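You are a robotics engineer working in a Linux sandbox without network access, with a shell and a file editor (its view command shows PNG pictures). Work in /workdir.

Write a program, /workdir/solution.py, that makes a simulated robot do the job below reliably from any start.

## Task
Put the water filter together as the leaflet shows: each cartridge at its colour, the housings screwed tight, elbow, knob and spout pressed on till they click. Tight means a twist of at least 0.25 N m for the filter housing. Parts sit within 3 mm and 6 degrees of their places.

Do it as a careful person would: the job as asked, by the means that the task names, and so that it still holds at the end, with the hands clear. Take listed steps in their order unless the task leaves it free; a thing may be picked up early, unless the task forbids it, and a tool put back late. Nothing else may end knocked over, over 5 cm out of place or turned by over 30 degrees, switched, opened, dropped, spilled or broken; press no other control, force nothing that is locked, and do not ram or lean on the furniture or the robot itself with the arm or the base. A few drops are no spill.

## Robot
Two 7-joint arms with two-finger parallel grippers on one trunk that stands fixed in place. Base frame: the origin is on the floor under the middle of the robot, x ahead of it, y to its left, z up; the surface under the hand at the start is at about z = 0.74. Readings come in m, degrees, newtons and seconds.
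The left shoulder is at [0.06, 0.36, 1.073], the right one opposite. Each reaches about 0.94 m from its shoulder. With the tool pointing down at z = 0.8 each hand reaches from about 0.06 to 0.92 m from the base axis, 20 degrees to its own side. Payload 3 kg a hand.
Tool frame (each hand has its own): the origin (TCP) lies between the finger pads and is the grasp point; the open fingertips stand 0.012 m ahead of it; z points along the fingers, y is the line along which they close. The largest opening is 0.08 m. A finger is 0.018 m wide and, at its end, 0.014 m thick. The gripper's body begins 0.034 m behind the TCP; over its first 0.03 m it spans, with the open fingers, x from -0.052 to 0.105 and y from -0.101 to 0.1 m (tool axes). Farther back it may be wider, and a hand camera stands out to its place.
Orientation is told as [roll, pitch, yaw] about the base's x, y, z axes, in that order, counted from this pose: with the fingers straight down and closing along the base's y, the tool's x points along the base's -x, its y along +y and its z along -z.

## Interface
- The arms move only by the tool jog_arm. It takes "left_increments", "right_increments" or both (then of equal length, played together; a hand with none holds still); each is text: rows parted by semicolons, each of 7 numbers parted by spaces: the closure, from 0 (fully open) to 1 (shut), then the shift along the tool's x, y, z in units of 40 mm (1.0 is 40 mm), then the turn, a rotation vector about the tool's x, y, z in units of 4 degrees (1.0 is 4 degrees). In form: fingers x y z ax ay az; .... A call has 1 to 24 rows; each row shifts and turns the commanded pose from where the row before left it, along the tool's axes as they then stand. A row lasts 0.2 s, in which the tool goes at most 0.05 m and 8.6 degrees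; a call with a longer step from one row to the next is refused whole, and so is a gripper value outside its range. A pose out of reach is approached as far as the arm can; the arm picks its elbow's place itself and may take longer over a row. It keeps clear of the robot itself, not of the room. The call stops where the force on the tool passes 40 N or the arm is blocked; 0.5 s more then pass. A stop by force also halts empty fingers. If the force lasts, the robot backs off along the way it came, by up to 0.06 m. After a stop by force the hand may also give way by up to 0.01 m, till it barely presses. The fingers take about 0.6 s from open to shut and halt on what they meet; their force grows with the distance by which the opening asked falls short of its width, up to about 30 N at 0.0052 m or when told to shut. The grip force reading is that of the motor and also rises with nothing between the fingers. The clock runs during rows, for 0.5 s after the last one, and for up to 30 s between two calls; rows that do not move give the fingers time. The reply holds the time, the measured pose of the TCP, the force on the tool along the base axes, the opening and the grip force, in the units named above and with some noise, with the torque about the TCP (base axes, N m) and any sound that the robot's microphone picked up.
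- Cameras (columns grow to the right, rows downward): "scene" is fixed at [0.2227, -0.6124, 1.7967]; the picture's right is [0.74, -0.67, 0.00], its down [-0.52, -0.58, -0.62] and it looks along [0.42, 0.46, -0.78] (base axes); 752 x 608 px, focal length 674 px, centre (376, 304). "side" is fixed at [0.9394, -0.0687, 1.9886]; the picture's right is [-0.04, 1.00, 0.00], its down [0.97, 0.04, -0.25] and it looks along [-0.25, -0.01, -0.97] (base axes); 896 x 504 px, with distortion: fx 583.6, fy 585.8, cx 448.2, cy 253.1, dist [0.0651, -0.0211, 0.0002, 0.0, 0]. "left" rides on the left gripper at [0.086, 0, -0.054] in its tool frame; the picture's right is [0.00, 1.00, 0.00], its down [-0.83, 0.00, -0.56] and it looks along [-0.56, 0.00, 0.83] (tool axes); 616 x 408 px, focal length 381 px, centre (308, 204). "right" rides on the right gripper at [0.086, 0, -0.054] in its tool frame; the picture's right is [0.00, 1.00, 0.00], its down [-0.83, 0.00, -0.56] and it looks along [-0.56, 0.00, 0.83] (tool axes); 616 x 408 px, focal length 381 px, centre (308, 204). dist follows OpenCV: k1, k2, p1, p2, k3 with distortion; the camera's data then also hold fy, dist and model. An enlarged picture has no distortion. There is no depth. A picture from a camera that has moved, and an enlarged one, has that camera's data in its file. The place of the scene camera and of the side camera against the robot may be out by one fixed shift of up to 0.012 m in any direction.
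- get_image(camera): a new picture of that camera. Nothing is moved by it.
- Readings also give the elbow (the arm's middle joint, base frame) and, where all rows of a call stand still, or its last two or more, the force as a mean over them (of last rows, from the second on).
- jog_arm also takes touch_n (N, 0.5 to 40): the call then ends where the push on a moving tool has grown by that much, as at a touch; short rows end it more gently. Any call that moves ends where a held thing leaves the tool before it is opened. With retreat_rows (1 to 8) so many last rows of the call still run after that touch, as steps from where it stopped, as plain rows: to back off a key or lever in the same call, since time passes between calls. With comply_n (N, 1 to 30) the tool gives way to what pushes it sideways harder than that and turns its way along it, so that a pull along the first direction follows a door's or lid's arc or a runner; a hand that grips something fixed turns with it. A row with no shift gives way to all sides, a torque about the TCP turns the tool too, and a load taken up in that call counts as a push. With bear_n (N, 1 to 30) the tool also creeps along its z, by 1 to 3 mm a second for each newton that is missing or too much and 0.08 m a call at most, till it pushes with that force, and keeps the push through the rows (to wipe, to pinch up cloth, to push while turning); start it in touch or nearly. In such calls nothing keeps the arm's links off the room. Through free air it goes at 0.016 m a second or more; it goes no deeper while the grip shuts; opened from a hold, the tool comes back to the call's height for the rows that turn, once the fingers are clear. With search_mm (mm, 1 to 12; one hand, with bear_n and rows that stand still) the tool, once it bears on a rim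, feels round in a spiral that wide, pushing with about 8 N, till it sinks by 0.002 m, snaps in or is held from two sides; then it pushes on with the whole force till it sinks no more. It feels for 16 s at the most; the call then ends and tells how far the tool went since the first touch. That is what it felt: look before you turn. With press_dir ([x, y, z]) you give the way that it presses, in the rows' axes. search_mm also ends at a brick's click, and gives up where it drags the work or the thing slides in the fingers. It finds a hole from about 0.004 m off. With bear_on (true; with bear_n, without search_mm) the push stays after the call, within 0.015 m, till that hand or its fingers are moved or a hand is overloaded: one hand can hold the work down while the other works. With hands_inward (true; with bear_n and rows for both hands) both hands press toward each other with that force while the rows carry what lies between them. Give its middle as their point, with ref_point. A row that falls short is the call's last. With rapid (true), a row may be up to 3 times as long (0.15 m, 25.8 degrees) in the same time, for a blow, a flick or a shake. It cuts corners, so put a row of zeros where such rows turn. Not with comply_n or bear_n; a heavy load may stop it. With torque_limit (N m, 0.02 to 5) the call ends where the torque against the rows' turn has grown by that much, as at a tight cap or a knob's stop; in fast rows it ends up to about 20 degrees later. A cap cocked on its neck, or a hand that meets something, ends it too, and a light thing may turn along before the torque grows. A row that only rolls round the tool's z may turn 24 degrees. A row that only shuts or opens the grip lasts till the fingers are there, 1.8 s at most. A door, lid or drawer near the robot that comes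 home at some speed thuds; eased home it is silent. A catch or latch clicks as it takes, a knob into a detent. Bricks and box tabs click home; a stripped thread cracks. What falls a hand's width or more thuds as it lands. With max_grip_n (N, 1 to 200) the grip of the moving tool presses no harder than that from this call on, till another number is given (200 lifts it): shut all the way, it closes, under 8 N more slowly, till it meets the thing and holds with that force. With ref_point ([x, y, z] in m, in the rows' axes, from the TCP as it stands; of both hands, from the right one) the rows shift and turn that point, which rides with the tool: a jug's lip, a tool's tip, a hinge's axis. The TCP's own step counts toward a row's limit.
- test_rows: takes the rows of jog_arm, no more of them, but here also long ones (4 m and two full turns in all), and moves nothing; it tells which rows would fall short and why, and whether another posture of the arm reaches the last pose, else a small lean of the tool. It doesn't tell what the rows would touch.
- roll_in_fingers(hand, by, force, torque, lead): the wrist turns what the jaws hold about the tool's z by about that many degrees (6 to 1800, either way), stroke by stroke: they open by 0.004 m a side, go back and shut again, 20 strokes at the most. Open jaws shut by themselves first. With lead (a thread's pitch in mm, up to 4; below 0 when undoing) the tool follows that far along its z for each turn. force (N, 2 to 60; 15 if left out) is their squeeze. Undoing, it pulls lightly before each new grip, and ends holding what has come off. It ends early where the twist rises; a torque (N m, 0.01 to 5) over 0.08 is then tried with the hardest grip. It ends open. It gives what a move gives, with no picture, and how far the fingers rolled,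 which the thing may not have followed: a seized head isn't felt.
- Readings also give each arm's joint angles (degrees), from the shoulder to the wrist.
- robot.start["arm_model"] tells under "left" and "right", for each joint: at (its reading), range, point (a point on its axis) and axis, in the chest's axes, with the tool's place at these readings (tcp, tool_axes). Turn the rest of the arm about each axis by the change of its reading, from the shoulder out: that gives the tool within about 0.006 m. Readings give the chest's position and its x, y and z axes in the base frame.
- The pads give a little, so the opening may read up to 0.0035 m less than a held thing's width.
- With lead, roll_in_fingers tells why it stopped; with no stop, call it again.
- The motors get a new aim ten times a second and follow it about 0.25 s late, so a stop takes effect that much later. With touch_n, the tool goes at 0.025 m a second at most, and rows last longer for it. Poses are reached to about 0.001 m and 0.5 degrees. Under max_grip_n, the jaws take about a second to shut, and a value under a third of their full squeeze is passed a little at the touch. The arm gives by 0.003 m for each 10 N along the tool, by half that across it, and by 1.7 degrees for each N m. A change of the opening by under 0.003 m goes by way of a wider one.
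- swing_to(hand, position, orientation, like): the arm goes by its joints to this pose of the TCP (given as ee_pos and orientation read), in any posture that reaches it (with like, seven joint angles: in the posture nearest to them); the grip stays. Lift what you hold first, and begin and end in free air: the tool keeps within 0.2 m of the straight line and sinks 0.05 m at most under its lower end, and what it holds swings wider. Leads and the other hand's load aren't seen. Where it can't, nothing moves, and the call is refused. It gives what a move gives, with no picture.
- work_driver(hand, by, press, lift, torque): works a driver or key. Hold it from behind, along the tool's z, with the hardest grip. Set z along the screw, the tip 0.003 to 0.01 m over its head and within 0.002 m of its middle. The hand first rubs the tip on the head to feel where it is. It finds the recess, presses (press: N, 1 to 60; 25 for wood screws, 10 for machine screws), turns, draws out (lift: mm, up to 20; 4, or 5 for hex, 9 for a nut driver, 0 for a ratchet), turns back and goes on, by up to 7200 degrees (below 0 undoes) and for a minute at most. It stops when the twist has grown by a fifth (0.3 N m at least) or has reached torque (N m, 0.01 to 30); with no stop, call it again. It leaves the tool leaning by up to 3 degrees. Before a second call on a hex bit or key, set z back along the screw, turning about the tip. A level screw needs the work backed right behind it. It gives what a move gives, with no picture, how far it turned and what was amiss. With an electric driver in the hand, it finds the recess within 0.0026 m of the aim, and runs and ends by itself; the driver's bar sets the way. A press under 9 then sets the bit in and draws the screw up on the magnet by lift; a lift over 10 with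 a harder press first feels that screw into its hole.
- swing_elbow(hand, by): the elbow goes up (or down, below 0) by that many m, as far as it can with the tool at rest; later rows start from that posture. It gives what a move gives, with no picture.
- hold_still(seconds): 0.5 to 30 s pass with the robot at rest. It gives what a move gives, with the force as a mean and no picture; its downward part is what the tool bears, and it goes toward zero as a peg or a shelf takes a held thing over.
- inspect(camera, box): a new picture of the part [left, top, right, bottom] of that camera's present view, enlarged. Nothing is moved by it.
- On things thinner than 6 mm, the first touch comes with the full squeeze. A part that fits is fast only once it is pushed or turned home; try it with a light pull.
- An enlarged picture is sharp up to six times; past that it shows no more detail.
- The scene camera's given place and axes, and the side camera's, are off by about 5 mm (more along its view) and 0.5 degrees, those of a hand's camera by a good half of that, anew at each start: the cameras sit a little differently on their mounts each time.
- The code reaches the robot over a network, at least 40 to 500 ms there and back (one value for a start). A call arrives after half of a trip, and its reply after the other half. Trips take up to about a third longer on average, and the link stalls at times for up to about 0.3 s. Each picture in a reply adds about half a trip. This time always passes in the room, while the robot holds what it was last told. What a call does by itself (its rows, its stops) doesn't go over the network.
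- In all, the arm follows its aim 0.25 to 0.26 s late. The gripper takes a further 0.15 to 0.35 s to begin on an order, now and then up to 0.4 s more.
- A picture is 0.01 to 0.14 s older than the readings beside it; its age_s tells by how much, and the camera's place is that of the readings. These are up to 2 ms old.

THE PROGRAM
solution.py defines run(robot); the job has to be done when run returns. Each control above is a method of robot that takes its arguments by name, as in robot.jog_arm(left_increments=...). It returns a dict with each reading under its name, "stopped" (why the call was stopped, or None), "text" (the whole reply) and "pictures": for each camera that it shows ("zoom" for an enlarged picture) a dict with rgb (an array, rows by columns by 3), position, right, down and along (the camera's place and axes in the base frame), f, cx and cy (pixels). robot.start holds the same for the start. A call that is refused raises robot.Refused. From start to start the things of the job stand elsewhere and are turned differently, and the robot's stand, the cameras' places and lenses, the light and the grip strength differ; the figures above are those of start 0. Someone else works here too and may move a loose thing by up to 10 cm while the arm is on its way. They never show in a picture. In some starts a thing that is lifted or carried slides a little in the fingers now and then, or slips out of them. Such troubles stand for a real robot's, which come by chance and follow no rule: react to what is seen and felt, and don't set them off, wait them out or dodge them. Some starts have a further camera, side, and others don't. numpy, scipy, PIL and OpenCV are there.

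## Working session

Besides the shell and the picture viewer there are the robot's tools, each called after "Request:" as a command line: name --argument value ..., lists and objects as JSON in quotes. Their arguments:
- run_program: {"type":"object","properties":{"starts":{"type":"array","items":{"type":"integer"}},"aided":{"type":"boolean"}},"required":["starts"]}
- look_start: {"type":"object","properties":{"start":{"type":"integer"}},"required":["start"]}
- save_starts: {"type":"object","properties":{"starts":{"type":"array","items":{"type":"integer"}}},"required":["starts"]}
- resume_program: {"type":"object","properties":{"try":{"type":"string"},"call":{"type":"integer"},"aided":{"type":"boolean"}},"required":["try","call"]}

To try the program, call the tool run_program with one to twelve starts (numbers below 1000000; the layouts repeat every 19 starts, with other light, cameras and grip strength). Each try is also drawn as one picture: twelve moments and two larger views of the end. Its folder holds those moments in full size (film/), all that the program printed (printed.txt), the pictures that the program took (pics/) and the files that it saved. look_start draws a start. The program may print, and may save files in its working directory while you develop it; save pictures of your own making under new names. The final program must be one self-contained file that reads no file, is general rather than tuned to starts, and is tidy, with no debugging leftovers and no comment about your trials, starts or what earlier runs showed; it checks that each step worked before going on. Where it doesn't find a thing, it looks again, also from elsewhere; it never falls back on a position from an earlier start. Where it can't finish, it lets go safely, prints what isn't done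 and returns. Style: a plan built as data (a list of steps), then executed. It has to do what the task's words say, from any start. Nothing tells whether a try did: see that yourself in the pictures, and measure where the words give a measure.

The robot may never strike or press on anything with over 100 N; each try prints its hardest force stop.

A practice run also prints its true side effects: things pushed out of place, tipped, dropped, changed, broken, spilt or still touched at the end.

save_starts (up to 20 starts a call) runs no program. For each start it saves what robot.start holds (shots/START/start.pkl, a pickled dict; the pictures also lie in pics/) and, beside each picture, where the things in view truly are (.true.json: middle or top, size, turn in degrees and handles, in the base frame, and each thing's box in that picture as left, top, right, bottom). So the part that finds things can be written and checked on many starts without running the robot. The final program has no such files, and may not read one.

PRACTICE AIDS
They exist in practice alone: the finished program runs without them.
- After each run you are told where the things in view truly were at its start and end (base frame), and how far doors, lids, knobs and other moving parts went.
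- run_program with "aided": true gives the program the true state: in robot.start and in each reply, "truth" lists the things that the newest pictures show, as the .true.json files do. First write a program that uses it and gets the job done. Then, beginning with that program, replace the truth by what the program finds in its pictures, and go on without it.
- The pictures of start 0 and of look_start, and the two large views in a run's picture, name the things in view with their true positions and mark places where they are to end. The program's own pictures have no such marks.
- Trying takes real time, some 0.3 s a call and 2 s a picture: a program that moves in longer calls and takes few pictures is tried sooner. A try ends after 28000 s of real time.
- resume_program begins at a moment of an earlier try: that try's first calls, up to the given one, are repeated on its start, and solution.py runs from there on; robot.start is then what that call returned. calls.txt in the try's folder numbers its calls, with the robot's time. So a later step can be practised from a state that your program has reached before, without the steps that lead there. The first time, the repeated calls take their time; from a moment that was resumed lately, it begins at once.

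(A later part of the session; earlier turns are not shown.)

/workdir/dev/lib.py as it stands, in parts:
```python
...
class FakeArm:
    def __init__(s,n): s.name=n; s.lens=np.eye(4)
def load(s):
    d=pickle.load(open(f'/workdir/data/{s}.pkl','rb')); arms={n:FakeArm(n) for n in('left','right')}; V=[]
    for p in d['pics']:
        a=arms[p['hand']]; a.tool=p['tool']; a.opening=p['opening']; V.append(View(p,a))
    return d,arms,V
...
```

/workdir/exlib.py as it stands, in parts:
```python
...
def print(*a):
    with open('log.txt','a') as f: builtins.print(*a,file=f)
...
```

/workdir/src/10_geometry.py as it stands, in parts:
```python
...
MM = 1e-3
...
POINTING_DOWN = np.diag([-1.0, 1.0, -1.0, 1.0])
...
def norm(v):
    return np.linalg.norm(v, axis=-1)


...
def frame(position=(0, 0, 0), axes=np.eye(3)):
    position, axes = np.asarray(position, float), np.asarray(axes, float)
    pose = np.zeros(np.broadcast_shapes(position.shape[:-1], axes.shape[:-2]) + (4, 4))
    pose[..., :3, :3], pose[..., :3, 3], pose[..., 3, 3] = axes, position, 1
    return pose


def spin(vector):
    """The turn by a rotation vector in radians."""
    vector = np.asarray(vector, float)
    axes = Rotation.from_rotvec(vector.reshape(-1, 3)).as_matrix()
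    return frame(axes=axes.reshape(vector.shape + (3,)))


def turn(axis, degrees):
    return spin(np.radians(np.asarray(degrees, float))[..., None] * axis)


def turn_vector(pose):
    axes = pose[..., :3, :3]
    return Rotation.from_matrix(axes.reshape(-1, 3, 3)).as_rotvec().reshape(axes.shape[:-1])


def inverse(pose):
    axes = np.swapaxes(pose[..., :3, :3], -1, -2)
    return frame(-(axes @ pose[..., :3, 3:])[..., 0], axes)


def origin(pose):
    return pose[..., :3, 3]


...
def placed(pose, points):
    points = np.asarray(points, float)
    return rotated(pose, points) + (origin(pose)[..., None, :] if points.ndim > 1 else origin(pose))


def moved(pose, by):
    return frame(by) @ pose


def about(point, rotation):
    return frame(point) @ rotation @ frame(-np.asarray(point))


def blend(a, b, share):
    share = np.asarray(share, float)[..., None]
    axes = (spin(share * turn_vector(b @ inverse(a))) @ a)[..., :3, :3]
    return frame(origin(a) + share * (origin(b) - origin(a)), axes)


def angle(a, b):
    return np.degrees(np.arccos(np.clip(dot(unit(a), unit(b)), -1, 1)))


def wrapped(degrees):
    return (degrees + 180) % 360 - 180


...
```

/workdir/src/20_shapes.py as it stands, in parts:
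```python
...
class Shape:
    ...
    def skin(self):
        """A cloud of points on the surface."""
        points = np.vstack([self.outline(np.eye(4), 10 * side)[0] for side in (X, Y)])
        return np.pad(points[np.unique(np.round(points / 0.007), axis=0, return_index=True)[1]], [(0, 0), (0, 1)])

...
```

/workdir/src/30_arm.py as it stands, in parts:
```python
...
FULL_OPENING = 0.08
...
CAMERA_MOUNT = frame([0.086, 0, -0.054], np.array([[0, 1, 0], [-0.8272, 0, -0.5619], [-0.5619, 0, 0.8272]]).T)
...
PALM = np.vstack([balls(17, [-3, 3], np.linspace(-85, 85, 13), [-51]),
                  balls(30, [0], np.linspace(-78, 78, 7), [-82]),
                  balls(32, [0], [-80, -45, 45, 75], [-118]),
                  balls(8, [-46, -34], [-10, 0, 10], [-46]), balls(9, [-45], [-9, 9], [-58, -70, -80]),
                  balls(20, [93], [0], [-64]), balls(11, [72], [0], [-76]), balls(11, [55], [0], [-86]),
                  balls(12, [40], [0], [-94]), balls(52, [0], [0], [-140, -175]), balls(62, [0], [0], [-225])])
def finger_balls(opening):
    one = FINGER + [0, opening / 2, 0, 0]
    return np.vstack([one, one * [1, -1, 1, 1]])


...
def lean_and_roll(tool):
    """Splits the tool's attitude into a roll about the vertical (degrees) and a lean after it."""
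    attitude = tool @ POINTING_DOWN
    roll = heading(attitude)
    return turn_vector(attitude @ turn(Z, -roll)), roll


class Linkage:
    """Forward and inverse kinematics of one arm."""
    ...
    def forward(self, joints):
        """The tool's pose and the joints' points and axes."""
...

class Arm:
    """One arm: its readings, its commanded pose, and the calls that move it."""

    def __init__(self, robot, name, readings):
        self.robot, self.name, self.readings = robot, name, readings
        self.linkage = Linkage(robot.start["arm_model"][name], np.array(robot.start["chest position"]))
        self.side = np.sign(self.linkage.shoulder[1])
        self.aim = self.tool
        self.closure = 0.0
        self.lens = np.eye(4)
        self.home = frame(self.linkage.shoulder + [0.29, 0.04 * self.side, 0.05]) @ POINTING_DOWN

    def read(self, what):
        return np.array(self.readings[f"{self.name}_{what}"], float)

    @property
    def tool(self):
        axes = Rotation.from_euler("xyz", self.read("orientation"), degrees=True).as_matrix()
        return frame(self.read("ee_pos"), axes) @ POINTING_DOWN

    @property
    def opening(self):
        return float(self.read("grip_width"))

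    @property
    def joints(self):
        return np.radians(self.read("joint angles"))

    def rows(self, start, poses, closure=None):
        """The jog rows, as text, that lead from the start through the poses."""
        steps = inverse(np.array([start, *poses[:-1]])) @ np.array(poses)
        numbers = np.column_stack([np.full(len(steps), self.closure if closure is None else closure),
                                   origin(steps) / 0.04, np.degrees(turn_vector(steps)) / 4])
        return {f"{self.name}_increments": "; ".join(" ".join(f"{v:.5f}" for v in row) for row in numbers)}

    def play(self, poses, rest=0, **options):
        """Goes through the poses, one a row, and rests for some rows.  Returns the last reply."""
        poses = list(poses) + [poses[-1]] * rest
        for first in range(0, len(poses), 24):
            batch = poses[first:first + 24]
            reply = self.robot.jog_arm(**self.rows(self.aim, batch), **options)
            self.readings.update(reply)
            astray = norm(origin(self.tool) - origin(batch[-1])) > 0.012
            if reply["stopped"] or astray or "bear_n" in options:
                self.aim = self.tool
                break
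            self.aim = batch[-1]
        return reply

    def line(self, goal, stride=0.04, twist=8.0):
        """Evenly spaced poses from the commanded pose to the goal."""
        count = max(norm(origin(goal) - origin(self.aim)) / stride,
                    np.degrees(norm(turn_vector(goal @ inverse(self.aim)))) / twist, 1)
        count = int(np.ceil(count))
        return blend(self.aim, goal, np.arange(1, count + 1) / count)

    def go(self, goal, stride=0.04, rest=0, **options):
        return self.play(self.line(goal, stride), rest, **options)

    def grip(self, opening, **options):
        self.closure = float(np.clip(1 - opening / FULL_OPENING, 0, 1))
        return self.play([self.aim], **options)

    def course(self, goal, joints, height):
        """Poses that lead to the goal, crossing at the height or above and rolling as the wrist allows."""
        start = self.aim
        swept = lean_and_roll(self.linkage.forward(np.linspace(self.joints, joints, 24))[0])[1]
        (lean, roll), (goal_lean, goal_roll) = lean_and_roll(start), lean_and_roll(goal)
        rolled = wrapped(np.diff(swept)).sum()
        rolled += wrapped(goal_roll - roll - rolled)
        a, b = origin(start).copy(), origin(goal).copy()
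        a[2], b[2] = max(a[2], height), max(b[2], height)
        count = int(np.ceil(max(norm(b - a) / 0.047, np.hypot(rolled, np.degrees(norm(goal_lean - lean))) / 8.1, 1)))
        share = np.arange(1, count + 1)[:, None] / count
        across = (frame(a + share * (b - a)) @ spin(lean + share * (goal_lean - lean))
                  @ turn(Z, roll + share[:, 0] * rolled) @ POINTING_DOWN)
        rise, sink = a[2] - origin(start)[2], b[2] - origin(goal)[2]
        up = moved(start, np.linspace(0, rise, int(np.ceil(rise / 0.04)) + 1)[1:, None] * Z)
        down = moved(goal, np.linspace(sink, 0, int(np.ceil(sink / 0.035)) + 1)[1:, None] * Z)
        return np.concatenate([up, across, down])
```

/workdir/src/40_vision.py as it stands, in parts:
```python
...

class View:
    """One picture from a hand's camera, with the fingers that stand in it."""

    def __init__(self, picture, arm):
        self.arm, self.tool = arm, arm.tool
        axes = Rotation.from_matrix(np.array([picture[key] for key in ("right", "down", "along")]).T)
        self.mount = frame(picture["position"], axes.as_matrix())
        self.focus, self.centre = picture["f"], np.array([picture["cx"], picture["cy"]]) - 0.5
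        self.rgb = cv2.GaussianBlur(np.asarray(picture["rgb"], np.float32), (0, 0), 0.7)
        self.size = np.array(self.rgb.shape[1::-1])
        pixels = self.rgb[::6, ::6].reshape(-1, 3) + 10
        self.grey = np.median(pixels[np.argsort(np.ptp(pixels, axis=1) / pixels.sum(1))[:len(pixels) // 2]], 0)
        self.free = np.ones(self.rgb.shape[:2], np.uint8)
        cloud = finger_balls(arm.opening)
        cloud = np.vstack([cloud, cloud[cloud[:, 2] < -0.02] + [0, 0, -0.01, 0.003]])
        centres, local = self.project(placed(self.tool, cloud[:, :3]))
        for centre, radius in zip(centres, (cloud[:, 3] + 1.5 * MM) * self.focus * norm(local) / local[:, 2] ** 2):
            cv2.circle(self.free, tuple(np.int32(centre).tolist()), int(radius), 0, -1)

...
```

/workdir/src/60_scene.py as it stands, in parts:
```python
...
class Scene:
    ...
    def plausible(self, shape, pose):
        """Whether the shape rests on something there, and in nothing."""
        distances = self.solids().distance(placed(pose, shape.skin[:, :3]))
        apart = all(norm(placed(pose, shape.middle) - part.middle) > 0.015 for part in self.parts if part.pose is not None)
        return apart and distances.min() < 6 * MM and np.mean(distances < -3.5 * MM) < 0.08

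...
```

```bash
cd /workdir; python - <<'E'
import pickle,numpy as np,glob
L=pickle.load(open('runs/006_start11/log.pkl','rb'))
for p in L[:4]:
    print(p['cam'],p['box'],{k:(np.round(v,4) if k not in('rgb','read','cam','box') else None) for k,v in p.items() if k not in('rgb','read','cam','box')})
print(L[0]['read'].keys())
exec(open('dev/lib.py').read())
for s in range(0,19,3):
    st=pickle.load(open(f'shots/{s}/start.pkl','rb')); rob=types.SimpleNamespace(start=st)
    for n in('left','right'):
        a=Arm(rob,n,dict(st)); p=st['pictures'][n]
        m=inverse(a.tool)@frame(p['position'],np.array([p[k] for k in('right','down','along')]).T)
        print(s,n,origin(m).round(4),np.degrees(turn_vector(inverse(CAMERA_MOUNT)@m)).round(3),p['f'],p['rgb'].shape)
E
tail -40 runs/006_start11/log.txt | cut -c1-420
```

```text
left None {'position': array([0.7284, 0.2471, 0.8472]), 'right': array([-0.0015,  1.    ,  0.0014]), 'down': array([8.264e-01, 5.000e-04, 5.631e-01]), 'along': array([ 0.5631,  0.002 , -0.8264]), 'f': np.float64(380.7), 'cx': np.float64(308.0), 'cy': np.float64(204.0), 'age_s': np.float64(0.038)}
left None {'position': array([0.7289, 0.2476, 0.9027]), 'right': array([-0.0015,  1.    ,  0.0014]), 'down': array([8.260e-01, 4.000e-04, 5.635e-01]), 'along': array([ 0.5635,  0.0019, -0.826 ]), 'f': np.float64(380.7), 'cx': np.float64(308.0), 'cy': np.float64(204.0), 'age_s': np.float64(0.057)}
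left None {'position': array([ 0.6591, -0.0222,  0.8603]), 'right': array([-0.0015,  1.    ,  0.0013]), 'down': array([8.263e-01, 5.000e-04, 5.632e-01]), 'along': array([ 0.5632,  0.0019, -0.8263]), 'f': np.float64(380.7), 'cx': np.float64(308.0), 'cy': np.float64(204.0), 'age_s': np.float64(0.057)}
left [38, 50, 578, 408] {'position': array([ 0.6591, -0.0222,  0.8604]), 'right': array([-0.0015,  1.    ,  0.0012]), 'down': array([8.262e-01, 6.000e-04, 5.633e-01]), 'along': array([ 0.5633,  0.0018, -0.8262]), 'f': np.float64(433.9), 'cx': np.float64(308.0), 'cy': np.float64(175.5), 'age_s': np.float64(0.045)}
dict_keys(['stopped', 'time', 'left_ee_pos', 'left_orientation', 'left_wrist_force', 'left_moment', 'left_grip_width', 'left_grip_force', 'left_joint angles', 'left_elbow', 'right_ee_pos', 'right_orientation', 'right_wrist_force', 'right_moment', 'right_grip_width', 'right_grip_force', 'right_joint angles', 'right_elbow', "left joints allow a turn about the tool's z of", 'chest position', 'chest axes', 'truth'])
0 left [ 0.0859 -0.0003 -0.0539] [ 0.    -0.031 -0.001] 380.7 (408, 616, 3)
0 right [ 0.0866 -0.0008 -0.0556] [-0.    -0.029 -0.021] 380.7 (408, 616, 3)
3 left [ 0.0864 -0.0003 -0.0535] [-0.067 -0.051  0.013] 380.7 (408, 616, 3)
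3 right [ 0.0866 -0.0005 -0.0557] [-0.07  -0.048  0.005] 380.7 (408, 616, 3)
6 left [ 0.0865 -0.0001 -0.0537] [-0.178  0.131  0.034] 380.7 (408, 616, 3)
6 right [ 0.0868  0.0002 -0.0557] [-0.132  0.132  0.022] 380.7 (408, 616, 3)
9 left [ 0.0866 -0.0004 -0.0537] [-0.046  0.07  -0.034] 380.7 (408, 616, 3)
9 right [ 0.0871  0.0001 -0.0555] [-0.062  0.075 -0.018] 380.7 (408, 616, 3)
12 left [ 0.0862  0.0001 -0.0539] [-0.037  0.004  0.079] 380.7 (408, 616, 3)
12 right [ 0.0861 -0.0002 -0.055 ] [-0.033  0.016  0.08 ] 380.7 (408, 616, 3)
15 left [ 0.0862 -0.0002 -0.0539] [-0.103  0.02  -0.016] 380.7 (408, 616, 3)
15 right [ 0.0868  0.     -0.0552] [-0.091  0.033 -0.006] 380.7 (408, 616, 3)
18 left [ 0.0864 -0.0002 -0.0538] [-0.095  0.06  -0.059] 380.7 (408, 616, 3)
18 right [ 0.0868 -0.0002 -0.0551] [-0.099  0.074 -0.068] 380.7 (408, 616, 3)
fine [815. 247. 793.] [[-0.5, 0.5, 0.1], [-0.5, 0.2, -0.0], [-0.2, -0.7, 1.1], [0.9, 0.2, -0.2]]
go [813.9 246.8 768.3] [0.0, 0.0, 0.0] F [-0.3, 0.8, 1.0] M [0.01, 0.04, -0.01] w 0.08 0.0 t 10.8 ["left joints allow a turn about the tool's z of: [230.0, -120.0]"]
grip [813.9 246.8 768.2] [0.0, 0.0, 0.0] F [0.05, -0.04, -0.17] M [-0.03, -0.01, 0.01] w 0.055 35.1 t 12.7 ["left joints allow a turn about the tool's z of: [230.0, -120.0]"]
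go [814.7 247.9 848.1] [0.0, 0.1, 0.1] F [1.2, 0.0, -1.0] M [0.05, -0.02, -0.02] w 0.055 34.9 t 14.0 ["left joints allow a turn about the tool's z of: [230.0, -120.0]"]
go [745.9 -20.6 849.4] [0.1, 0.0, 0.1] F [0.1, 1.5, -0.3] M [-0.02, 0.06, -0.02] w 0.055 34.9 t 16.6 ["left joints allow a turn about the tool's z of: [250.0, -100.0]"]
fine [745.  -22.  806.5] [[-0.2, -0.6, 1.3], [-0.1, 0.1, 0.0]]
ring down [744.1 -22.2 791.9] [0.0, 0.0, 0.0] F [0.9, 1.0, -4.3] M [-0.02, -0.05, -0.05] w 0.055 35.2 t 21.4 ["left joints allow a turn about the tool's z of: [250.0, -100.0]", "stopped in row 1 (left hand): the force on the tool changed by as much as was asked; the commanded pose now lies on the row's line, as far along as the tool got"]
grip [745.2 -21.9 793.4] [0.0, 0.0, 0.0] F [0.05, 0.06, 0.2] M [0.02, -0.03, 0.0] w 0.0658 0.1 t 23.5 ["left joints allow a turn about the tool's z of: [250.0, -100.0]"]
go [745.  -22.6 892.6] [0.0, 0.0, 0.0] F [0.6, -0.9, -0.2] M [0.0, 0.02, -0.01] w 0.0658 0.0 t 24.9 ["left joints allow a turn about the tool's z of: [250.0, -100.0]"]
TRUTH [('sealing ', [0.745, -0.022, 0.786], 92.0, 17), ('thimble ', [0.851, -0.031, 0.754], 94.0, 0), ('water fi', [0.717, -0.022, 0.768], -90.0, 0), ('leaflet', [0.987, -0.022, 0.873], -90.0, 0)]
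go [658.9 326.  932.1] [-0.1, 0.0, 0.0] F [-0.3, -0.4, 0.3] M [-0.01, 0.01, 0.02] w 0.0658 0.0 t 28.0 ["left joints allow a turn about the tool's z of: [250.0, -120.0]"]
fine [658. 327. 866.] [[-1.0, 0.6, 0.3], [-0.5, 0.0, -1.0], [0.6, 0.4, 0.1], [0.6, 0.3, 0.1]]
go [657.7 327.8 830.8] [0.0, 0.0, 0.0] F [0.3, -0.2, 0.6] M [0.0, -0.06, 0.01] w 0.0658 0.0 t 34.9 ["left joints allow a turn about the tool's z of: [250.0, -150.0]"]
grip [657.8 327.5 831.2] [0.0, 0.0, 0.0] F [-0.07, -0.15, 0.01] M [0.02, -0.02, -0.03] w 0.0352 35.2 t 36.8 ["left joints allow a turn about the tool's z of: [250.0, -150.0]"]
go [657.4 328.  910.6] [0.0, 0.1, 0.0] F [0.2, 0.5, -1.0] M [0.0, 0.04, 0.03] w 0.0352 35.0 t 38.0 ["left joints allow a turn about the tool's z of: [250.0, -150.0]"]
go [746.1 -22.6 921.3] [0.1, -0.1, 0.0] F [0.4, 0.1, -0.9] M [-0.02, 0.04, 0.03] w 0.0352 34.9 t 41.2 ["left joints allow a turn about the tool's z of: [250.0, -90.0]"]
fine [745. -22. 879.] [[-1.6, 0.4, -0.9], [-0.3, -0.1, -0.5]]
cart down [744.5 -22.4 857.1] [0.1, 0.0, 0.0] F [0.0, -0.5, 0.3] M [0.06, -0.03, 0.03] w 0.0352 34.5 t 46.4 ["left joints allow a turn about the tool's z of: [250.0, -100.0]", "stopped in row 1 (left hand): the force on the tool changed by as much as was asked; the commanded pose now lies on the row's line, as far along as the tool got"]
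grip [744.5 -22.4 857.1] [0.1, 0.0, 0.0] F [0.28, 0.46, 0.31] M [0.03, -0.01, -0.04] w 0.0663 0.0 t 48.1 ["left joints allow a turn about the tool's z of: [250.0, -100.0]"]
go [744.8 -22.  956.3] [0.1, 0.0, 0.0] F [0.0, 0.6, -0.9] M [0.0, 0.01, -0.01] w 0.0663 0.2 t 49.5 ["left joints allow a turn about the tool's z of: [250.0, -90.0]"]
TRUTH [('sealing ', [0.745, -0.022, 0.786], 92.0, 17), ('mineral ', [0.744, -0.023, 0.821], 66.0, 0), ('thimble ', [0.851, -0.031, 0.754], 94.0, 0), ('water fi', [0.717, -0.022, 0.768], -90.0, 0), ('leaflet', [0.987, -0.022, 0.873], -90.0, 0)]
go [ 498.5  450.2 1048.3] [-0.1, -0.1, 0.0] F [0.1, -0.1, -0.5] M [0.03, 0.03, 0.0] w 0.0663 0.1 t 53.4 ["left joints allow a turn about the tool's z of: [240.0, -130.0]"]
go [ 709.9 -356.9  945.7] [0.0, 0.0, 0.0] F [-1.1, 0.3, 0.2] M [0.02, -0.01, 0.01] w 0.0798 0.0 t 56.4 ["right joints allow a turn about the tool's z of: [150.0, -240.0]"]
fine [ 712. -355.  881.] [[1.3, 1.4, -0.5], [0.4, 0.9, 0.9], [0.0, -0.5, -0.1], [0.0, -0.5, -0.1]]
go [ 711.8 -354.3  845.2] [0.0, 0.0, 0.0] F [0.1, -0.5, 0.4] M [0.01, 0.0, 0.0] w 0.0798 0.0 t 63.9 ["right joints allow a turn about the tool's z of: [150.0, -240.0]"]
grip [ 711.7 -354.4  845.3] [0.0, 0.0, 0.1] F [-0.04, -0.11, 0.11] M [0.01, -0.02, -0.02] w 0.0552 35.1 t 66.0 ["right joints allow a turn about the tool's z of: [150.0, -240.0]"]
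go [ 712.1 -354.5  994.9] [0.0, 0.1, 0.0] F [-0.9, 0.0, -1.2] M [0.03, 0.05, 0.01] w 0.0552 35.4 t 67.5 ["right joints allow a turn about the tool's z of: [150.0, -220.0]"]
go [744.9 -23.4 990.4] [-0.1, 0.0, 0.0] F [0.6, -0.6, -0.2] M [0.04, 0.05, 0.0] w 0.0552 34.9 t 70.6 ["right joints allow a turn about the tool's z of: [100.0, -250.0]"]
fine [745. -22. 973.] [[0.1, 1.0, -0.2], [0.2, 1.0, -0.2], [0.7, 0.1, 0.1], [-0.1, -0.4, 0.2]]
fine [745. -22. 894.] [[2.0, 1.4, 1.1], [-0.1, 0.2, -0.3]]
hous down [744.8 -21.9 885.1] [0.0, 0.0, 0.1] F [0.2, 0.3, -0.8] M [-0.05, -0.04, 0.01] w 0.0552 35.2 t 79.6 ["right joints allow a turn about the tool's z of: [100.0, -250.0]", "stopped in row 1 (right hand): the force on the tool changed by as much as was asked; the commanded pose now lies on the row's line, as far along as the tool got"]
TRUTH [('sealing ', [0.744, -0.021, 0.776], 90.0, 0), ('mineral ', [0.744, -0.023, 0.821], 66.0, 0), ('thimble ', [0.851, -0.031, 0.754], 94.0, 0), ('filter h', [0.745, -0.022, 0.842], -97.0, 0), ('water fi', [0.717, -0.022, 0.768], -90.0, 0), ('leaflet', [0.987, -0.022, 0.873], -90.0, 0)]
roll [744.9 -21.8 882.8] [-0.3, -0.2, -0.3] F [-0.15, 0.0, -0.04] M [0.0, 0.01, 0.01] w 0.0704 0.2 t 109.7 ['fingers rolled: 360.0', 'strokes: 3']
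TRUTH [('sealing ', [0.744, -0.021, 0.776], 90.0, 0), ('mineral ', [0.744, -0.023, 0.821], 66.0, 0), ('thimble ', [0.851, -0.031, 0.754], 94.0, 0), ('filter h', [0.745, -0.022, 0.839], -98.0, 0), ('water fi', [0.717, -0.022, 0.768], -90.0, 0), ('leaflet', [0.987, -0.022, 0.873], -90.0, 0)]
roll [744.5 -21.8 879.8] [-0.3, 0.1, 0.0] F [0.03, 0.23, -0.06] M [0.02, -0.04, -0.02] w 0.0701 0.1 t 141.0 ['fingers rolled: 360.0', 'strokes: 3']
TRUTH [('sealing ', [0.744, -0.021, 0.776], 90.0, 0), ('mineral ', [0.744, -0.023, 0.821], 66.0, 0), ('thimble ', [0.851, -0.031, 0.754], 94.0, 0), ('filter h', [0.745, -0.022, 0.836], -98.0, 0), ('water fi', [0.717, -0.022, 0.768], -90.0, 0), ('leaflet', [0.987, -0.022, 0.873], -90.0, 0)]
roll [744.9 -21.9 877. ] [0.0, 0.4, -0.4] F [-0.01, 0.18, -0.13] M [0.02, 0.03, 0.01] w 0.07 0.0 t 171.4 ['fingers rolled: 360.0', 'strokes: 3']
TRUTH [('sealing ', [0.744, -0.021, 0.776], 90.0, 0), ('mineral ', [0.744, -0.023, 0.821], 66.0, 0), ('thimble ', [0.851, -0.031, 0.754], 94.0, 0), ('filter h', [0.745, -0.022, 0.833], -99.0, 0), ('water fi', [0.717, -0.022, 0.768], -90.0, 0), ('leaflet', [0.987, -0.022, 0.873], -90.0, 0)]
roll [744.2 -21.9 876.9] [0.0, 0.3, -3.5] F [-0.02, 0.23, -0.13] M [-0.01, 0.01, 0.01] w 0.0696 0.0 t 185.6 ['fingers rolled: 1.0', 'strokes: 2', 'stopped: the twist at the wrist rose to the torque asked for']
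TRUTH [('sealing ', [0.744, -0.022, 0.776], 90.0, 0), ('mineral ', [0.745, -0.023, 0.821], 66.0, 0), ('thimble ', [0.851, -0.031, 0.754], 94.0, 0), ('filter h', [0.745, -0.022, 0.833], -105.0, 0), ('water fi', [0.717, -0.022, 0.768], -90.0, 0), ('leaflet', [0.987, -0.022, 0.873], -90.0, 0)]
```

Request:
save_starts --starts '[101,202,303,404,505,606,707,808,909,1010,1111,1212,1313,1414,1515,1616,1717,1818,1919,2020]'

```text
shots/101: start.pkl, pics/000_scene.true.json, pics/000_right.true.json, pics/000_left.true.json, pics/000_side.true.json
shots/202: start.pkl, pics/000_scene.true.json, pics/000_right.true.json, pics/000_left.true.json, pics/000_side.true.json
shots/303: start.pkl, pics/000_scene.true.json, pics/000_right.true.json, pics/000_left.true.json, pics/000_side.true.json
shots/404: start.pkl, pics/000_scene.true.json, pics/000_right.true.json, pics/000_left.true.json, pics/000_side.true.json
shots/505: start.pkl, pics/000_scene.true.json, pics/000_right.true.json, pics/000_left.true.json, pics/000_side.true.json
shots/606: start.pkl, pics/000_scene.true.json, pics/000_right.true.json, pics/000_left.true.json, pics/000_side.true.json
shots/707: start.pkl, pics/000_scene.true.json, pics/000_right.true.json, pics/000_left.true.json, pics/000_side.true.json
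shots/808: start.pkl, pics/000_scene.true.json, pics/000_right.true.json, pics/000_left.true.json, pics/000_side.true.json
shots/909: start.pkl, pics/000_scene.true.json, pics/000_right.true.json, pics/000_left.true.json, pics/000_side.true.json
shots/1010: start.pkl, pics/000_scene.true.json, pics/000_right.true.json, pics/000_left.true.json, pics/000_side.true.json
shots/1111: start.pkl, pics/000_scene.true.json, pics/000_right.true.json, pics/000_left.true.json, pics/000_side.true.json
shots/1212: start.pkl, pics/000_scene.true.json, pics/000_right.true.json, pics/000_left.true.json, pics/000_side.true.json
shots/1313: start.pkl, pics/000_scene.true.json, pics/000_right.true.json, pics/000_left.true.json, pics/000_side.true.json
shots/1414: start.pkl, pics/000_scene.true.json, pics/000_right.true.json, pics/000_left.true.json, pics/000_side.true.json
shots/1515: start.pkl, pics/000_scene.true.json, pics/000_right.true.json, pics/000_left.true.json, pics/000_side.true.json
shots/1616: start.pkl, pics/000_scene.true.json, pics/000_right.true.json, pics/000_left.true.json, pics/000_side.true.json
shots/1717: start.pkl, pics/000_scene.true.json, pics/000_right.true.json, pics/000_left.true.json, pics/000_side.true.json
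shots/1818: start.pkl, pics/000_scene.true.json, pics/000_right.true.json, pics/000_left.true.json, pics/000_side.true.json
shots/1919: start.pkl, pics/000_scene.true.json, pics/000_right.true.json, pics/000_left.true.json, pics/000_side.true.json
shots/2020: start.pkl, pics/000_scene.true.json, pics/000_right.true.json, pics/000_left.true.json, pics/000_side.true.json
```

```bash
cd /workdir; python - <<'E'
import json
exec(open('dev/lib.py').read())
def truth(s):
    T={}
    for f in glob.glob(f'shots/{s}/pics/*.true.json'):
        d=json.load(open(f)); 
        for t in (d if isinstance(d,list) else d.get('things',d)):
            T[(t['name'],tuple(np.round(t.get('centre',t.get('top')),2)))]=t
    return T
for s in [101*k for k in range(1,21)]:
    st=pickle.load(open(f'shots/{s}/start.pkl','rb')); rob=types.SimpleNamespace(start=st)
    out=[]
    for n in('left','right'):
        a=Arm(rob,n,dict(st)); p=st['pictures'][n]
        m=inverse(a.tool)@frame(p['position'],np.array([p[k] for k in('right','down','along')]).T)
        out+=[origin(m).round(3),np.degrees(turn_vector(inverse(CAMERA_MOUNT)@m)).round(1),p['f'],p['rgb'].shape,'dist' in p]
    A,B=truth(s),truth(s%19)
    print(s,s%19,*out,a.linkage.shoulder.round(3),len(set(A)&set(B)),len(A),len(B))
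E
python - <<'E'
import pickle,numpy as np
exec(open('/workdir/dev/lib.py').read())
for s in (0,5,9):
    d=pickle.load(open(f'/workdir/data/{s}.pkl','rb'))
    for p in d['pics'][::3]:
        m=inverse(p['tool'])@frame(p['position'],np.array([p[k] for k in('right','down','along')]).T)
        print(s,p['hand'],(origin(m)*1e3).round(2),np.degrees(turn_vector(inverse(CAMERA_MOUNT)@m)).round(2))
E
```

```text
101 6 [ 0.086 -0.    -0.054] [0.  0.  0.1] 380.7 (408, 616, 3) False [ 0.087 -0.    -0.055] [-0.   0.   0.1] 380.7 (408, 616, 3) False [ 0.06  -0.36   1.073] 15 16 16
202 12 [ 0.086  0.    -0.054] [0. 0. 0.] 380.7 (408, 616, 3) False [ 0.086  0.001 -0.056] [0. 0. 0.] 380.7 (408, 616, 3) False [ 0.06  -0.36   1.073] 15 16 16
303 18 [ 0.086  0.    -0.054] [-0.  -0.  -0.1] 380.7 (408, 616, 3) False [ 0.086  0.001 -0.055] [-0.  -0.  -0.1] 380.7 (408, 616, 3) False [ 0.06  -0.36   1.073] 16 16 16
404 5 [ 0.087 -0.    -0.054] [-0.1 -0.  -0. ] 380.7 (408, 616, 3) False [ 0.086  0.001 -0.055] [-0.1 -0.  -0.1] 380.7 (408, 616, 3) False [ 0.06  -0.36   1.073] 16 16 16
505 11 [ 0.086  0.    -0.054] [-0.  -0.  -0.1] 380.7 (408, 616, 3) False [ 0.086 -0.    -0.055] [-0.  -0.  -0.1] 380.7 (408, 616, 3) False [ 0.06  -0.36   1.073] 16 16 16
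606 17 [ 0.086 -0.    -0.054] [-0.  -0.   0.1] 380.7 (408, 616, 3) False [ 0.086 -0.001 -0.055] [-0.  -0.1  0.1] 380.7 (408, 616, 3) False [ 0.06  -0.36   1.073] 16 16 16
707 4 [ 0.086  0.    -0.054] [-0.1 -0.  -0.2] 380.7 (408, 616, 3) False [ 0.087  0.001 -0.056] [-0.1 -0.  -0.2] 380.7 (408, 616, 3) False [ 0.06  -0.36   1.073] 16 16 16
808 10 [ 0.087  0.    -0.054] [-0.1 -0.  -0.1] 380.7 (408, 616, 3) False [ 0.086  0.001 -0.055] [-0.1 -0.  -0.1] 380.7 (408, 616, 3) False [ 0.06  -0.36   1.073] 16 16 16
909 16 [ 0.086 -0.001 -0.054] [ 0.1 -0.   0. ] 380.7 (408, 616, 3) False [ 0.087 -0.    -0.056] [ 0.1 -0.   0. ] 380.7 (408, 616, 3) False [ 0.06  -0.36   1.073] 16 16 16
1010 3 [ 0.086  0.    -0.054] [-0.   0.   0.1] 380.7 (408, 616, 3) False [ 0.086 -0.001 -0.056] [-0.  0.  0.] 380.7 (408, 616, 3) False [ 0.06  -0.36   1.073] 15 16 16
1111 9 [ 0.086  0.    -0.054] [-0. -0. -0.] 380.7 (408, 616, 3) False [ 0.086 -0.001 -0.056] [ 0. -0. -0.] 380.7 (408, 616, 3) False [ 0.06  -0.36   1.073] 15 16 15
1212 15 [ 0.086  0.    -0.054] [-0.1  0.1 -0. ] 380.7 (408, 616, 3) False [ 0.086 -0.    -0.056] [-0.   0.1 -0. ] 380.7 (408, 616, 3) False [ 0.06  -0.36   1.073] 16 16 16
1313 2 [ 0.086  0.    -0.054] [-0. -0.  0.] 380.7 (408, 616, 3) False [ 0.087  0.    -0.055] [-0.  0.  0.] 380.7 (408, 616, 3) False [ 0.06  -0.36   1.073] 16 16 16
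1414 8 [ 0.086 -0.    -0.054] [-0.   0.  -0.1] 380.7 (408, 616, 3) False [ 0.086 -0.001 -0.055] [-0.   0.  -0.1] 380.7 (408, 616, 3) False [ 0.06  -0.36   1.073] 16 16 16
1515 14 [ 0.086  0.    -0.054] [-0.   0.   0.1] 380.7 (408, 616, 3) False [ 0.086  0.    -0.055] [-0.   0.1  0. ] 380.7 (408, 616, 3) False [ 0.06  -0.36   1.073] 16 16 16
1616 1 [ 0.086  0.    -0.054] [ 0.  0. -0.] 380.7 (408, 616, 3) False [ 0.086 -0.    -0.055] [ 0.  -0.  -0.1] 380.7 (408, 616, 3) False [ 0.06  -0.36   1.073] 16 16 16
1717 7 [ 0.086 -0.    -0.054] [-0.  0. -0.] 380.7 (408, 616, 3) False [ 0.086  0.    -0.055] [-0.  -0.   0.1] 380.7 (408, 616, 3) False [ 0.06  -0.36   1.073] 16 16 16
1818 13 [ 0.086  0.    -0.054] [-0.1  0.1 -0.1] 380.7 (408, 616, 3) False [ 0.086  0.    -0.055] [-0.1  0.1 -0.1] 380.7 (408, 616, 3) False [ 0.06  -0.36   1.073] 16 16 16
1919 0 [ 0.086  0.    -0.054] [-0.1 -0.  -0.1] 380.7 (408, 616, 3) False [ 0.086 -0.    -0.055] [-0.1  0.  -0.1] 380.7 (408, 616, 3) False [ 0.06  -0.36   1.073] 14 16 16
2020 6 [ 0.086 -0.    -0.054] [ 0. -0. -0.] 380.7 (408, 616, 3) False [ 0.087 -0.001 -0.055] [ 0.1 -0.  -0. ] 380.7 (408, 616, 3) False [ 0.06  -0.36   1.073] 16 16 16
0 left [ 86.15  -0.   -53.91] [-0.05 -0.05 -0.02]
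0 left [ 86.08  -0.13 -53.53] [ 0.02 -0.05  0.05]
0 left [ 8.563e+01 -3.000e-02 -5.397e+01] [-0.04 -0.05 -0.09]
0 right [ 86.01  -0.67 -55.41] [-0.04 -0.04 -0.04]
0 right [ 85.79  -0.65 -55.11] [-0.02 -0.04 -0.1 ]
0 right [ 86.65  -0.45 -55.46] [ 0.09 -0.23 -0.04]
5 left [ 86.55   0.14 -53.9 ] [ 0.03 -0.02  0.  ]
5 left [ 8.622e+01 -7.000e-02 -5.381e+01] [-0.07  0.02  0.07]
5 left [ 86.23  -0.24 -53.83] [-0.03  0.04  0.01]
5 right [ 86.3    0.11 -55.28] [-0.08 -0.03  0.03]
5 right [ 86.9   -1.18 -55.47] [-0.1   0.08 -0.01]
5 right [ 86.79   0.37 -55.1 ] [ 0.   -0.02 -0.03]
9 left [ 86.64  -0.29 -53.45] [-0.12  0.05 -0.07]
9 left [ 8.634e+01 -2.000e-02 -5.322e+01] [-0.05  0.03 -0.04]
9 left [ 86.52  -0.51 -53.7 ] [ 0.05  0.07 -0.1 ]
9 right [ 86.48  -0.23 -55.84] [-0.05  0.13  0.  ]
9 right [ 86.35  -1.1  -54.87] [ 0.06  0.07 -0.16]
9 right [ 86.8   -0.19 -55.71] [ 0.    0.16 -0.12]
```

```bash
cd /workdir; python - <<'E'
import re
p='src/30_arm.py'; s=open(p).read()
i=s.index('class Arm:')
s=s[:i]+'''class Arm:
    """One arm: its readings, its commanded pose, what it holds, and the calls that move it."""

    def __init__(self, robot, name, readings):
        self.robot, self.name, self.readings = robot, name, readings
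        self.linkage = Linkage(robot.start["arm_model"][name], np.array(robot.start["chest position"]))
        self.side = np.sign(self.linkage.shoulder[1])
        self.home = frame(self.linkage.shoulder + [0.29, 0.04 * self.side, 0.05]) @ POINTING_DOWN
        self.aim, self.closure = self.tool, 0.0
        self.mount, self.lens = CAMERA_MOUNT, np.eye(4)
        self.load, self.hold = None, np.eye(4)

    def read(self, what):
        return np.array(self.readings[f"{self.name}_{what}"], float)

    @property
    def tool(self):
        axes = Rotation.from_euler("xyz", self.read("orientation"), degrees=True).as_matrix()
        return frame(self.read("ee_pos"), axes) @ POINTING_DOWN

    @property
    def opening(self):
        return float(self.read("grip_width"))

    @property
    def joints(self):
        return np.radians(self.read("joint angles"))

    def cloud(self):
        """Balls that fill the hand and its load, in the tool's frame."""
        hand = np.vstack([PALM, finger_balls(max(self.opening, (1 - self.closure) * FULL_OPENING))])
        if not self.load:
            return hand
        return np.vstack([hand, np.pad(placed(self.hold, self.load.shape.skin[:, :3]), [(0, 0), (0, 1)])])

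    def rows(self, poses):
        """The jog rows, as text, that lead from the commanded pose through the poses."""
        steps = inverse(np.array([self.aim, *poses[:-1]])) @ np.array(poses)
        numbers = np.column_stack([np.full(len(steps), self.closure),
                                   origin(steps) / 0.04, np.degrees(turn_vector(steps)) / 4])
        return {f"{self.name}_increments": "; ".join(" ".join(f"{v:.5f}" for v in row) for row in numbers)}

    def play(self, poses, rest=0, **options):
        """Goes through the poses, one a row, and rests for some rows.  Returns why it stopped short, if it did."""
        poses = list(poses) + [poses[-1]] * rest
        for first in range(0, len(poses), 24):
            batch = poses[first:first + 24]
            reply = self.robot.jog_arm(**self.rows(batch), **options)
            self.readings.update(reply)
            shift, swivel = apart(self.tool, batch[-1])
            astray = shift > 0.012 or swivel > 6
            self.aim = self.tool if reply["stopped"] or astray or "bear_n" in options else batch[-1]
            if reply["stopped"] or astray and "bear_n" not in options:
                return reply["stopped"] or "fell short"
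        return None

    def line(self, poses, stride=0.047, twist=8.2):
        """The way from the commanded pose through the poses, cut into rows."""
        way = [self.aim]
        for pose in np.reshape(poses, (-1, 4, 4)):
            shift, swivel = apart(way[-1], pose)
            count = int(np.ceil(max(shift / stride, swivel / twist, 1)))
            way += list(blend(way[-1], pose, np.arange(1, count + 1) / count))
        return way[1:]

    def go(self, poses, stride=0.047, rest=0, **options):
        return self.play(self.line(poses, stride), rest, **options)

    def settle(self, goal, point, tolerance=0.3 * MM):
        """Corrects the commanded pose till a point that rides with the tool lies under or over its goal."""
        for _ in range(4):
            now = placed(self.tool, point)
            error, swivel = placed(goal, point) - now, turn_vector(goal @ inverse(self.tool))
            if norm(error * [1, 1, 0.3]) < tolerance and np.degrees(norm(swivel)) < 0.5:
                break
            self.go(moved(about(now, spin(0.8 * swivel)) @ self.aim, 0.8 * error), rest=1)

    def grip(self, opening, **options):
        self.closure = float(np.clip(1 - opening / FULL_OPENING, 0, 1))
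        return self.play([self.aim], **options)

    def wait(self, seconds=0.5):
        self.readings.update(self.robot.hold_still(seconds=seconds))

    def swing(self, goal, joints):
        orientation = Rotation.from_matrix((goal @ POINTING_DOWN)[:3, :3]).as_euler("xyz", degrees=True)
        self.readings.update(self.robot.swing_to(hand=self.name, position=origin(goal).tolist(),
                                                 orientation=orientation.tolist(), like=np.degrees(joints).tolist()))
        self.aim = self.tool

    def course(self, goal, joints, height):
        """Poses that rise to the height and cross to over the goal, rolling as the wrist allows."""
        start = self.aim
        swept = lean_and_roll(self.linkage.forward(np.linspace(self.joints, joints, 24))[0])[1]
        (lean, roll), (goal_lean, goal_roll) = lean_and_roll(start), lean_and_roll(goal)
        rolled = wrapped(np.diff(swept)).sum()
        rolled += wrapped(goal_roll - roll - rolled)
        a, b = origin(start).copy(), origin(goal).copy()
        a[2], b[2] = max(a[2], height), max(b[2], height)
        count = int(np.ceil(max(norm(b - a) / 0.045, np.hypot(rolled, np.degrees(norm(goal_lean - lean))) / 8, 1)))
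        share = np.arange(count + 1)[:, None] / count
        return (frame(a + share * (b - a)) @ spin(lean + share * (goal_lean - lean))
                @ turn(Z, roll + share[:, 0] * rolled) @ POINTING_DOWN)
'''
open(p,'w').write(s)
p='src/10_geometry.py'; s=open(p).read()
s=s.replace('''def angle(a, b):''','''def apart(a, b):
    """How far two poses differ, in metres and in degrees."""
    return norm(origin(a) - origin(b)), np.degrees(norm(turn_vector(a @ inverse(b))))


def angle(a, b):''')
open(p,'w').write(s)
p='src/40_vision.py'; s=open(p).read()
s=s.replace('''        self.arm, self.tool = arm, arm.tool
        axes = Rotation.from_matrix(np.array([picture[key] for key in ("right", "down", "along")]).T)
        self.mount = frame(picture["position"], axes.as_matrix())
''','''        self.arm, self.mount = arm, camera_pose(picture)
        self.tool = self.mount @ inverse(arm.mount)
''')
s=s.replace('''class View:''','''def camera_pose(picture):
    axes = Rotation.from_matrix(np.array([picture[key] for key in ("right", "down", "along")]).T)
    return frame(picture["position"], axes.as_matrix())


class View:''')
open(p,'w').write(s)
p='src/60_scene.py'; s=open(p).read()
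s=s.replace("        apart = all(","        alone = all(").replace("return apart and","return alone and")
open(p,'w').write(s)
p='dev/lib.py'; s=open(p).read()
s=s.replace("s.lens=np.eye(4)","s.lens=np.eye(4); s.mount=CAMERA_MOUNT")
open(p,'w').write(s)
E
grep -n "CAMERA_MOUNT" src/*.py; ls runs/006_start11 runs/009_start11; head -20 runs/006_start11/calls.txt | cut -c1-200; cat runs/009_start11/log.txt
```

```text
src/30_arm.py:6:CAMERA_MOUNT = frame([0.086, 0, -0.054], np.array([[0, 1, 0], [-0.8272, 0, -0.5619], [-0.5619, 0, 0.8272]]).T)
src/30_arm.py:116:        self.mount, self.lens = CAMERA_MOUNT, np.eye(4)
src/70_planner.py:32:        foot = origin(inverse(tools @ CAMERA_MOUNT))
runs/006_start11:
calls.txt
film
film.png
log.pkl
log.txt
pics
printed.txt
solution.py

runs/009_start11:
calls.txt
film
film.png
log.pkl
log.txt
pics
printed.txt
solution.py
1 1.9 s jog_arm
2 4.4 s jog_arm
3 5.8 s jog_arm
4 6.7 s jog_arm
5 7.7 s jog_arm
6 8.6 s jog_arm
7 8.9 s get_image
8 10.8 s jog_arm
9 12.7 s jog_arm
10 14.0 s jog_arm
11 14.3 s get_image
12 16.6 s jog_arm
13 18.0 s jog_arm
14 18.9 s jog_arm
15 19.2 s get_image
16 19.6 s inspect
17 21.4 s jog_arm
18 21.7 s get_image
19 23.5 s jog_arm
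20 24.9 s jog_arm
('right', True, [-8.0, -50.0, 0.0, 153.0, 0.0, 76.0, -8.0], [-2.0, -50.0, -5.0, 154.0, -4.0, 76.0, -4.0], [-1.5, -1.1, -0.3], None, 2.1)
('left', True, [32.0, -6.0, 0.0, 116.0, 1.0, 71.0, 32.0], [19.0, -6.0, 12.0, 116.0, 2.0, 71.0, 31.0], [-1.0, 0.4, 0.1], None, 3.9)
('left', True, [39.0, 26.0, -3.0, 114.0, -24.0, 26.0, 57.0], [29.0, 26.0, 7.0, 114.0, -32.0, 27.0, 62.0], [-0.2, -0.5, -0.3], None, 6.7)
('left', True, [26.0, 26.0, 0.0, 103.0, 4.0, 46.0, -32.0], [1.0, 29.0, 28.0, 103.0, -14.0, 46.0, -21.0], [0.2, -0.4, -0.7], None, 9.9)
('left', True, [30.0, 51.0, 0.0, 55.0, 2.0, 88.0, 7.0], [20.0, 52.0, 19.0, 54.0, -13.0, 89.0, 13.0], [0.0, -1.3, -0.4], None, 12.3)
('left', True, [17.0, 10.0, -0.0, 95.0, -1.0, 74.0, 85.0], [12.0, 10.0, 6.0, 96.0, -2.0, 74.0, 85.0], [-0.4, 0.2, -0.2], None, 16.1)
('left', True, [3.0, 20.0, 0.0, 84.0, 2.0, 85.0, 11.0], [-1.0, 20.0, 5.0, 84.0, 0.0, 85.0, 12.0], [-0.0, 0.3, -0.2], None, 19.1)
('left', True, [1.0, 11.0, 0.0, 99.0, 4.0, 69.0, -66.0], [-9.0, 11.0, 11.0, 99.0, 2.0, 68.0, -65.0], [0.1, -0.1, 0.1], None, 22.5)
('left', True, [10.0, -40.0, 0.0, 147.0, 1.0, 77.0, 12.0], [-11.0, -42.0, 17.0, 147.0, 12.0, 78.0, 1.0], [0.6, -0.2, -0.1], None, 25.7)
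('left', True, [-8.0, -50.0, 0.0, 153.0, -0.0, 76.0, -8.0], [-16.0, -50.0, 6.0, 153.0, 5.0, 77.0, -13.0], [0.6, -0.3, 0.4], None, 27.7)
('right', True, [28.0, -10.0, 0.0, 120.0, 1.0, 71.0, 28.0], [8.0, -10.0, 19.0, 120.0, 4.0, 71.0, 25.0], [-0.7, 0.8, 0.5], None, 30.2)
('right', True, [35.0, 23.0, -3.0, 120.0, -25.0, 22.0, 55.0], [19.0, 23.0, 13.0, 119.0, -38.0, 26.0, 63.0], [-1.4, -0.5, 0.0], None, 33.0)
('right', True, [22.0, 23.0, 0.0, 108.0, 5.0, 44.0, -36.0], [-10.0, 27.0, 35.0, 107.0, -16.0, 46.0, -23.0], [-0.3, -0.5, 0.0], None, 36.2)
('right', True, [27.0, 48.0, 0.0, 59.0, 1.0, 88.0, 5.0], [13.0, 51.0, 24.0, 58.0, -16.0, 90.0, 13.0], [-0.2, 0.2, -0.1], None, 38.6)
('right', True, [14.0, 8.0, -0.0, 98.0, -1.0, 73.0, 81.0], [3.0, 8.0, 11.0, 98.0, -3.0, 74.0, 82.0], [0.5, -0.4, 0.3], None, 42.5)
('right', True, [-1.0, 20.0, 0.0, 84.0, 1.0, 85.0, 8.0], [-9.0, 20.0, 10.0, 84.0, -2.0, 85.0, 10.0], [-0.8, 0.0, -0.9], None, 45.5)
('right', True, [-3.0, 11.0, 0.0, 99.0, 4.0, 69.0, -70.0], [-18.0, 11.0, 16.0, 98.0, 1.0, 69.0, -68.0], [0.2, 0.1, 0.1], None, 48.9)
('right', True, [2.0, -41.0, 0.0, 148.0, 0.0, 77.0, 5.0], [-23.0, -44.0, 21.0, 148.0, 14.0, 80.0, -9.0], [-1.4, -0.0, 0.4], None, 52.1)
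('right', True, [-8.0, -50.0, 0.0, 153.0, 0.0, 76.0, -8.0], [-24.0, -51.0, 13.0, 153.0, 10.0, 78.0, -18.0], [-0.6, -0.5, 0.9], None, 53.9)
```

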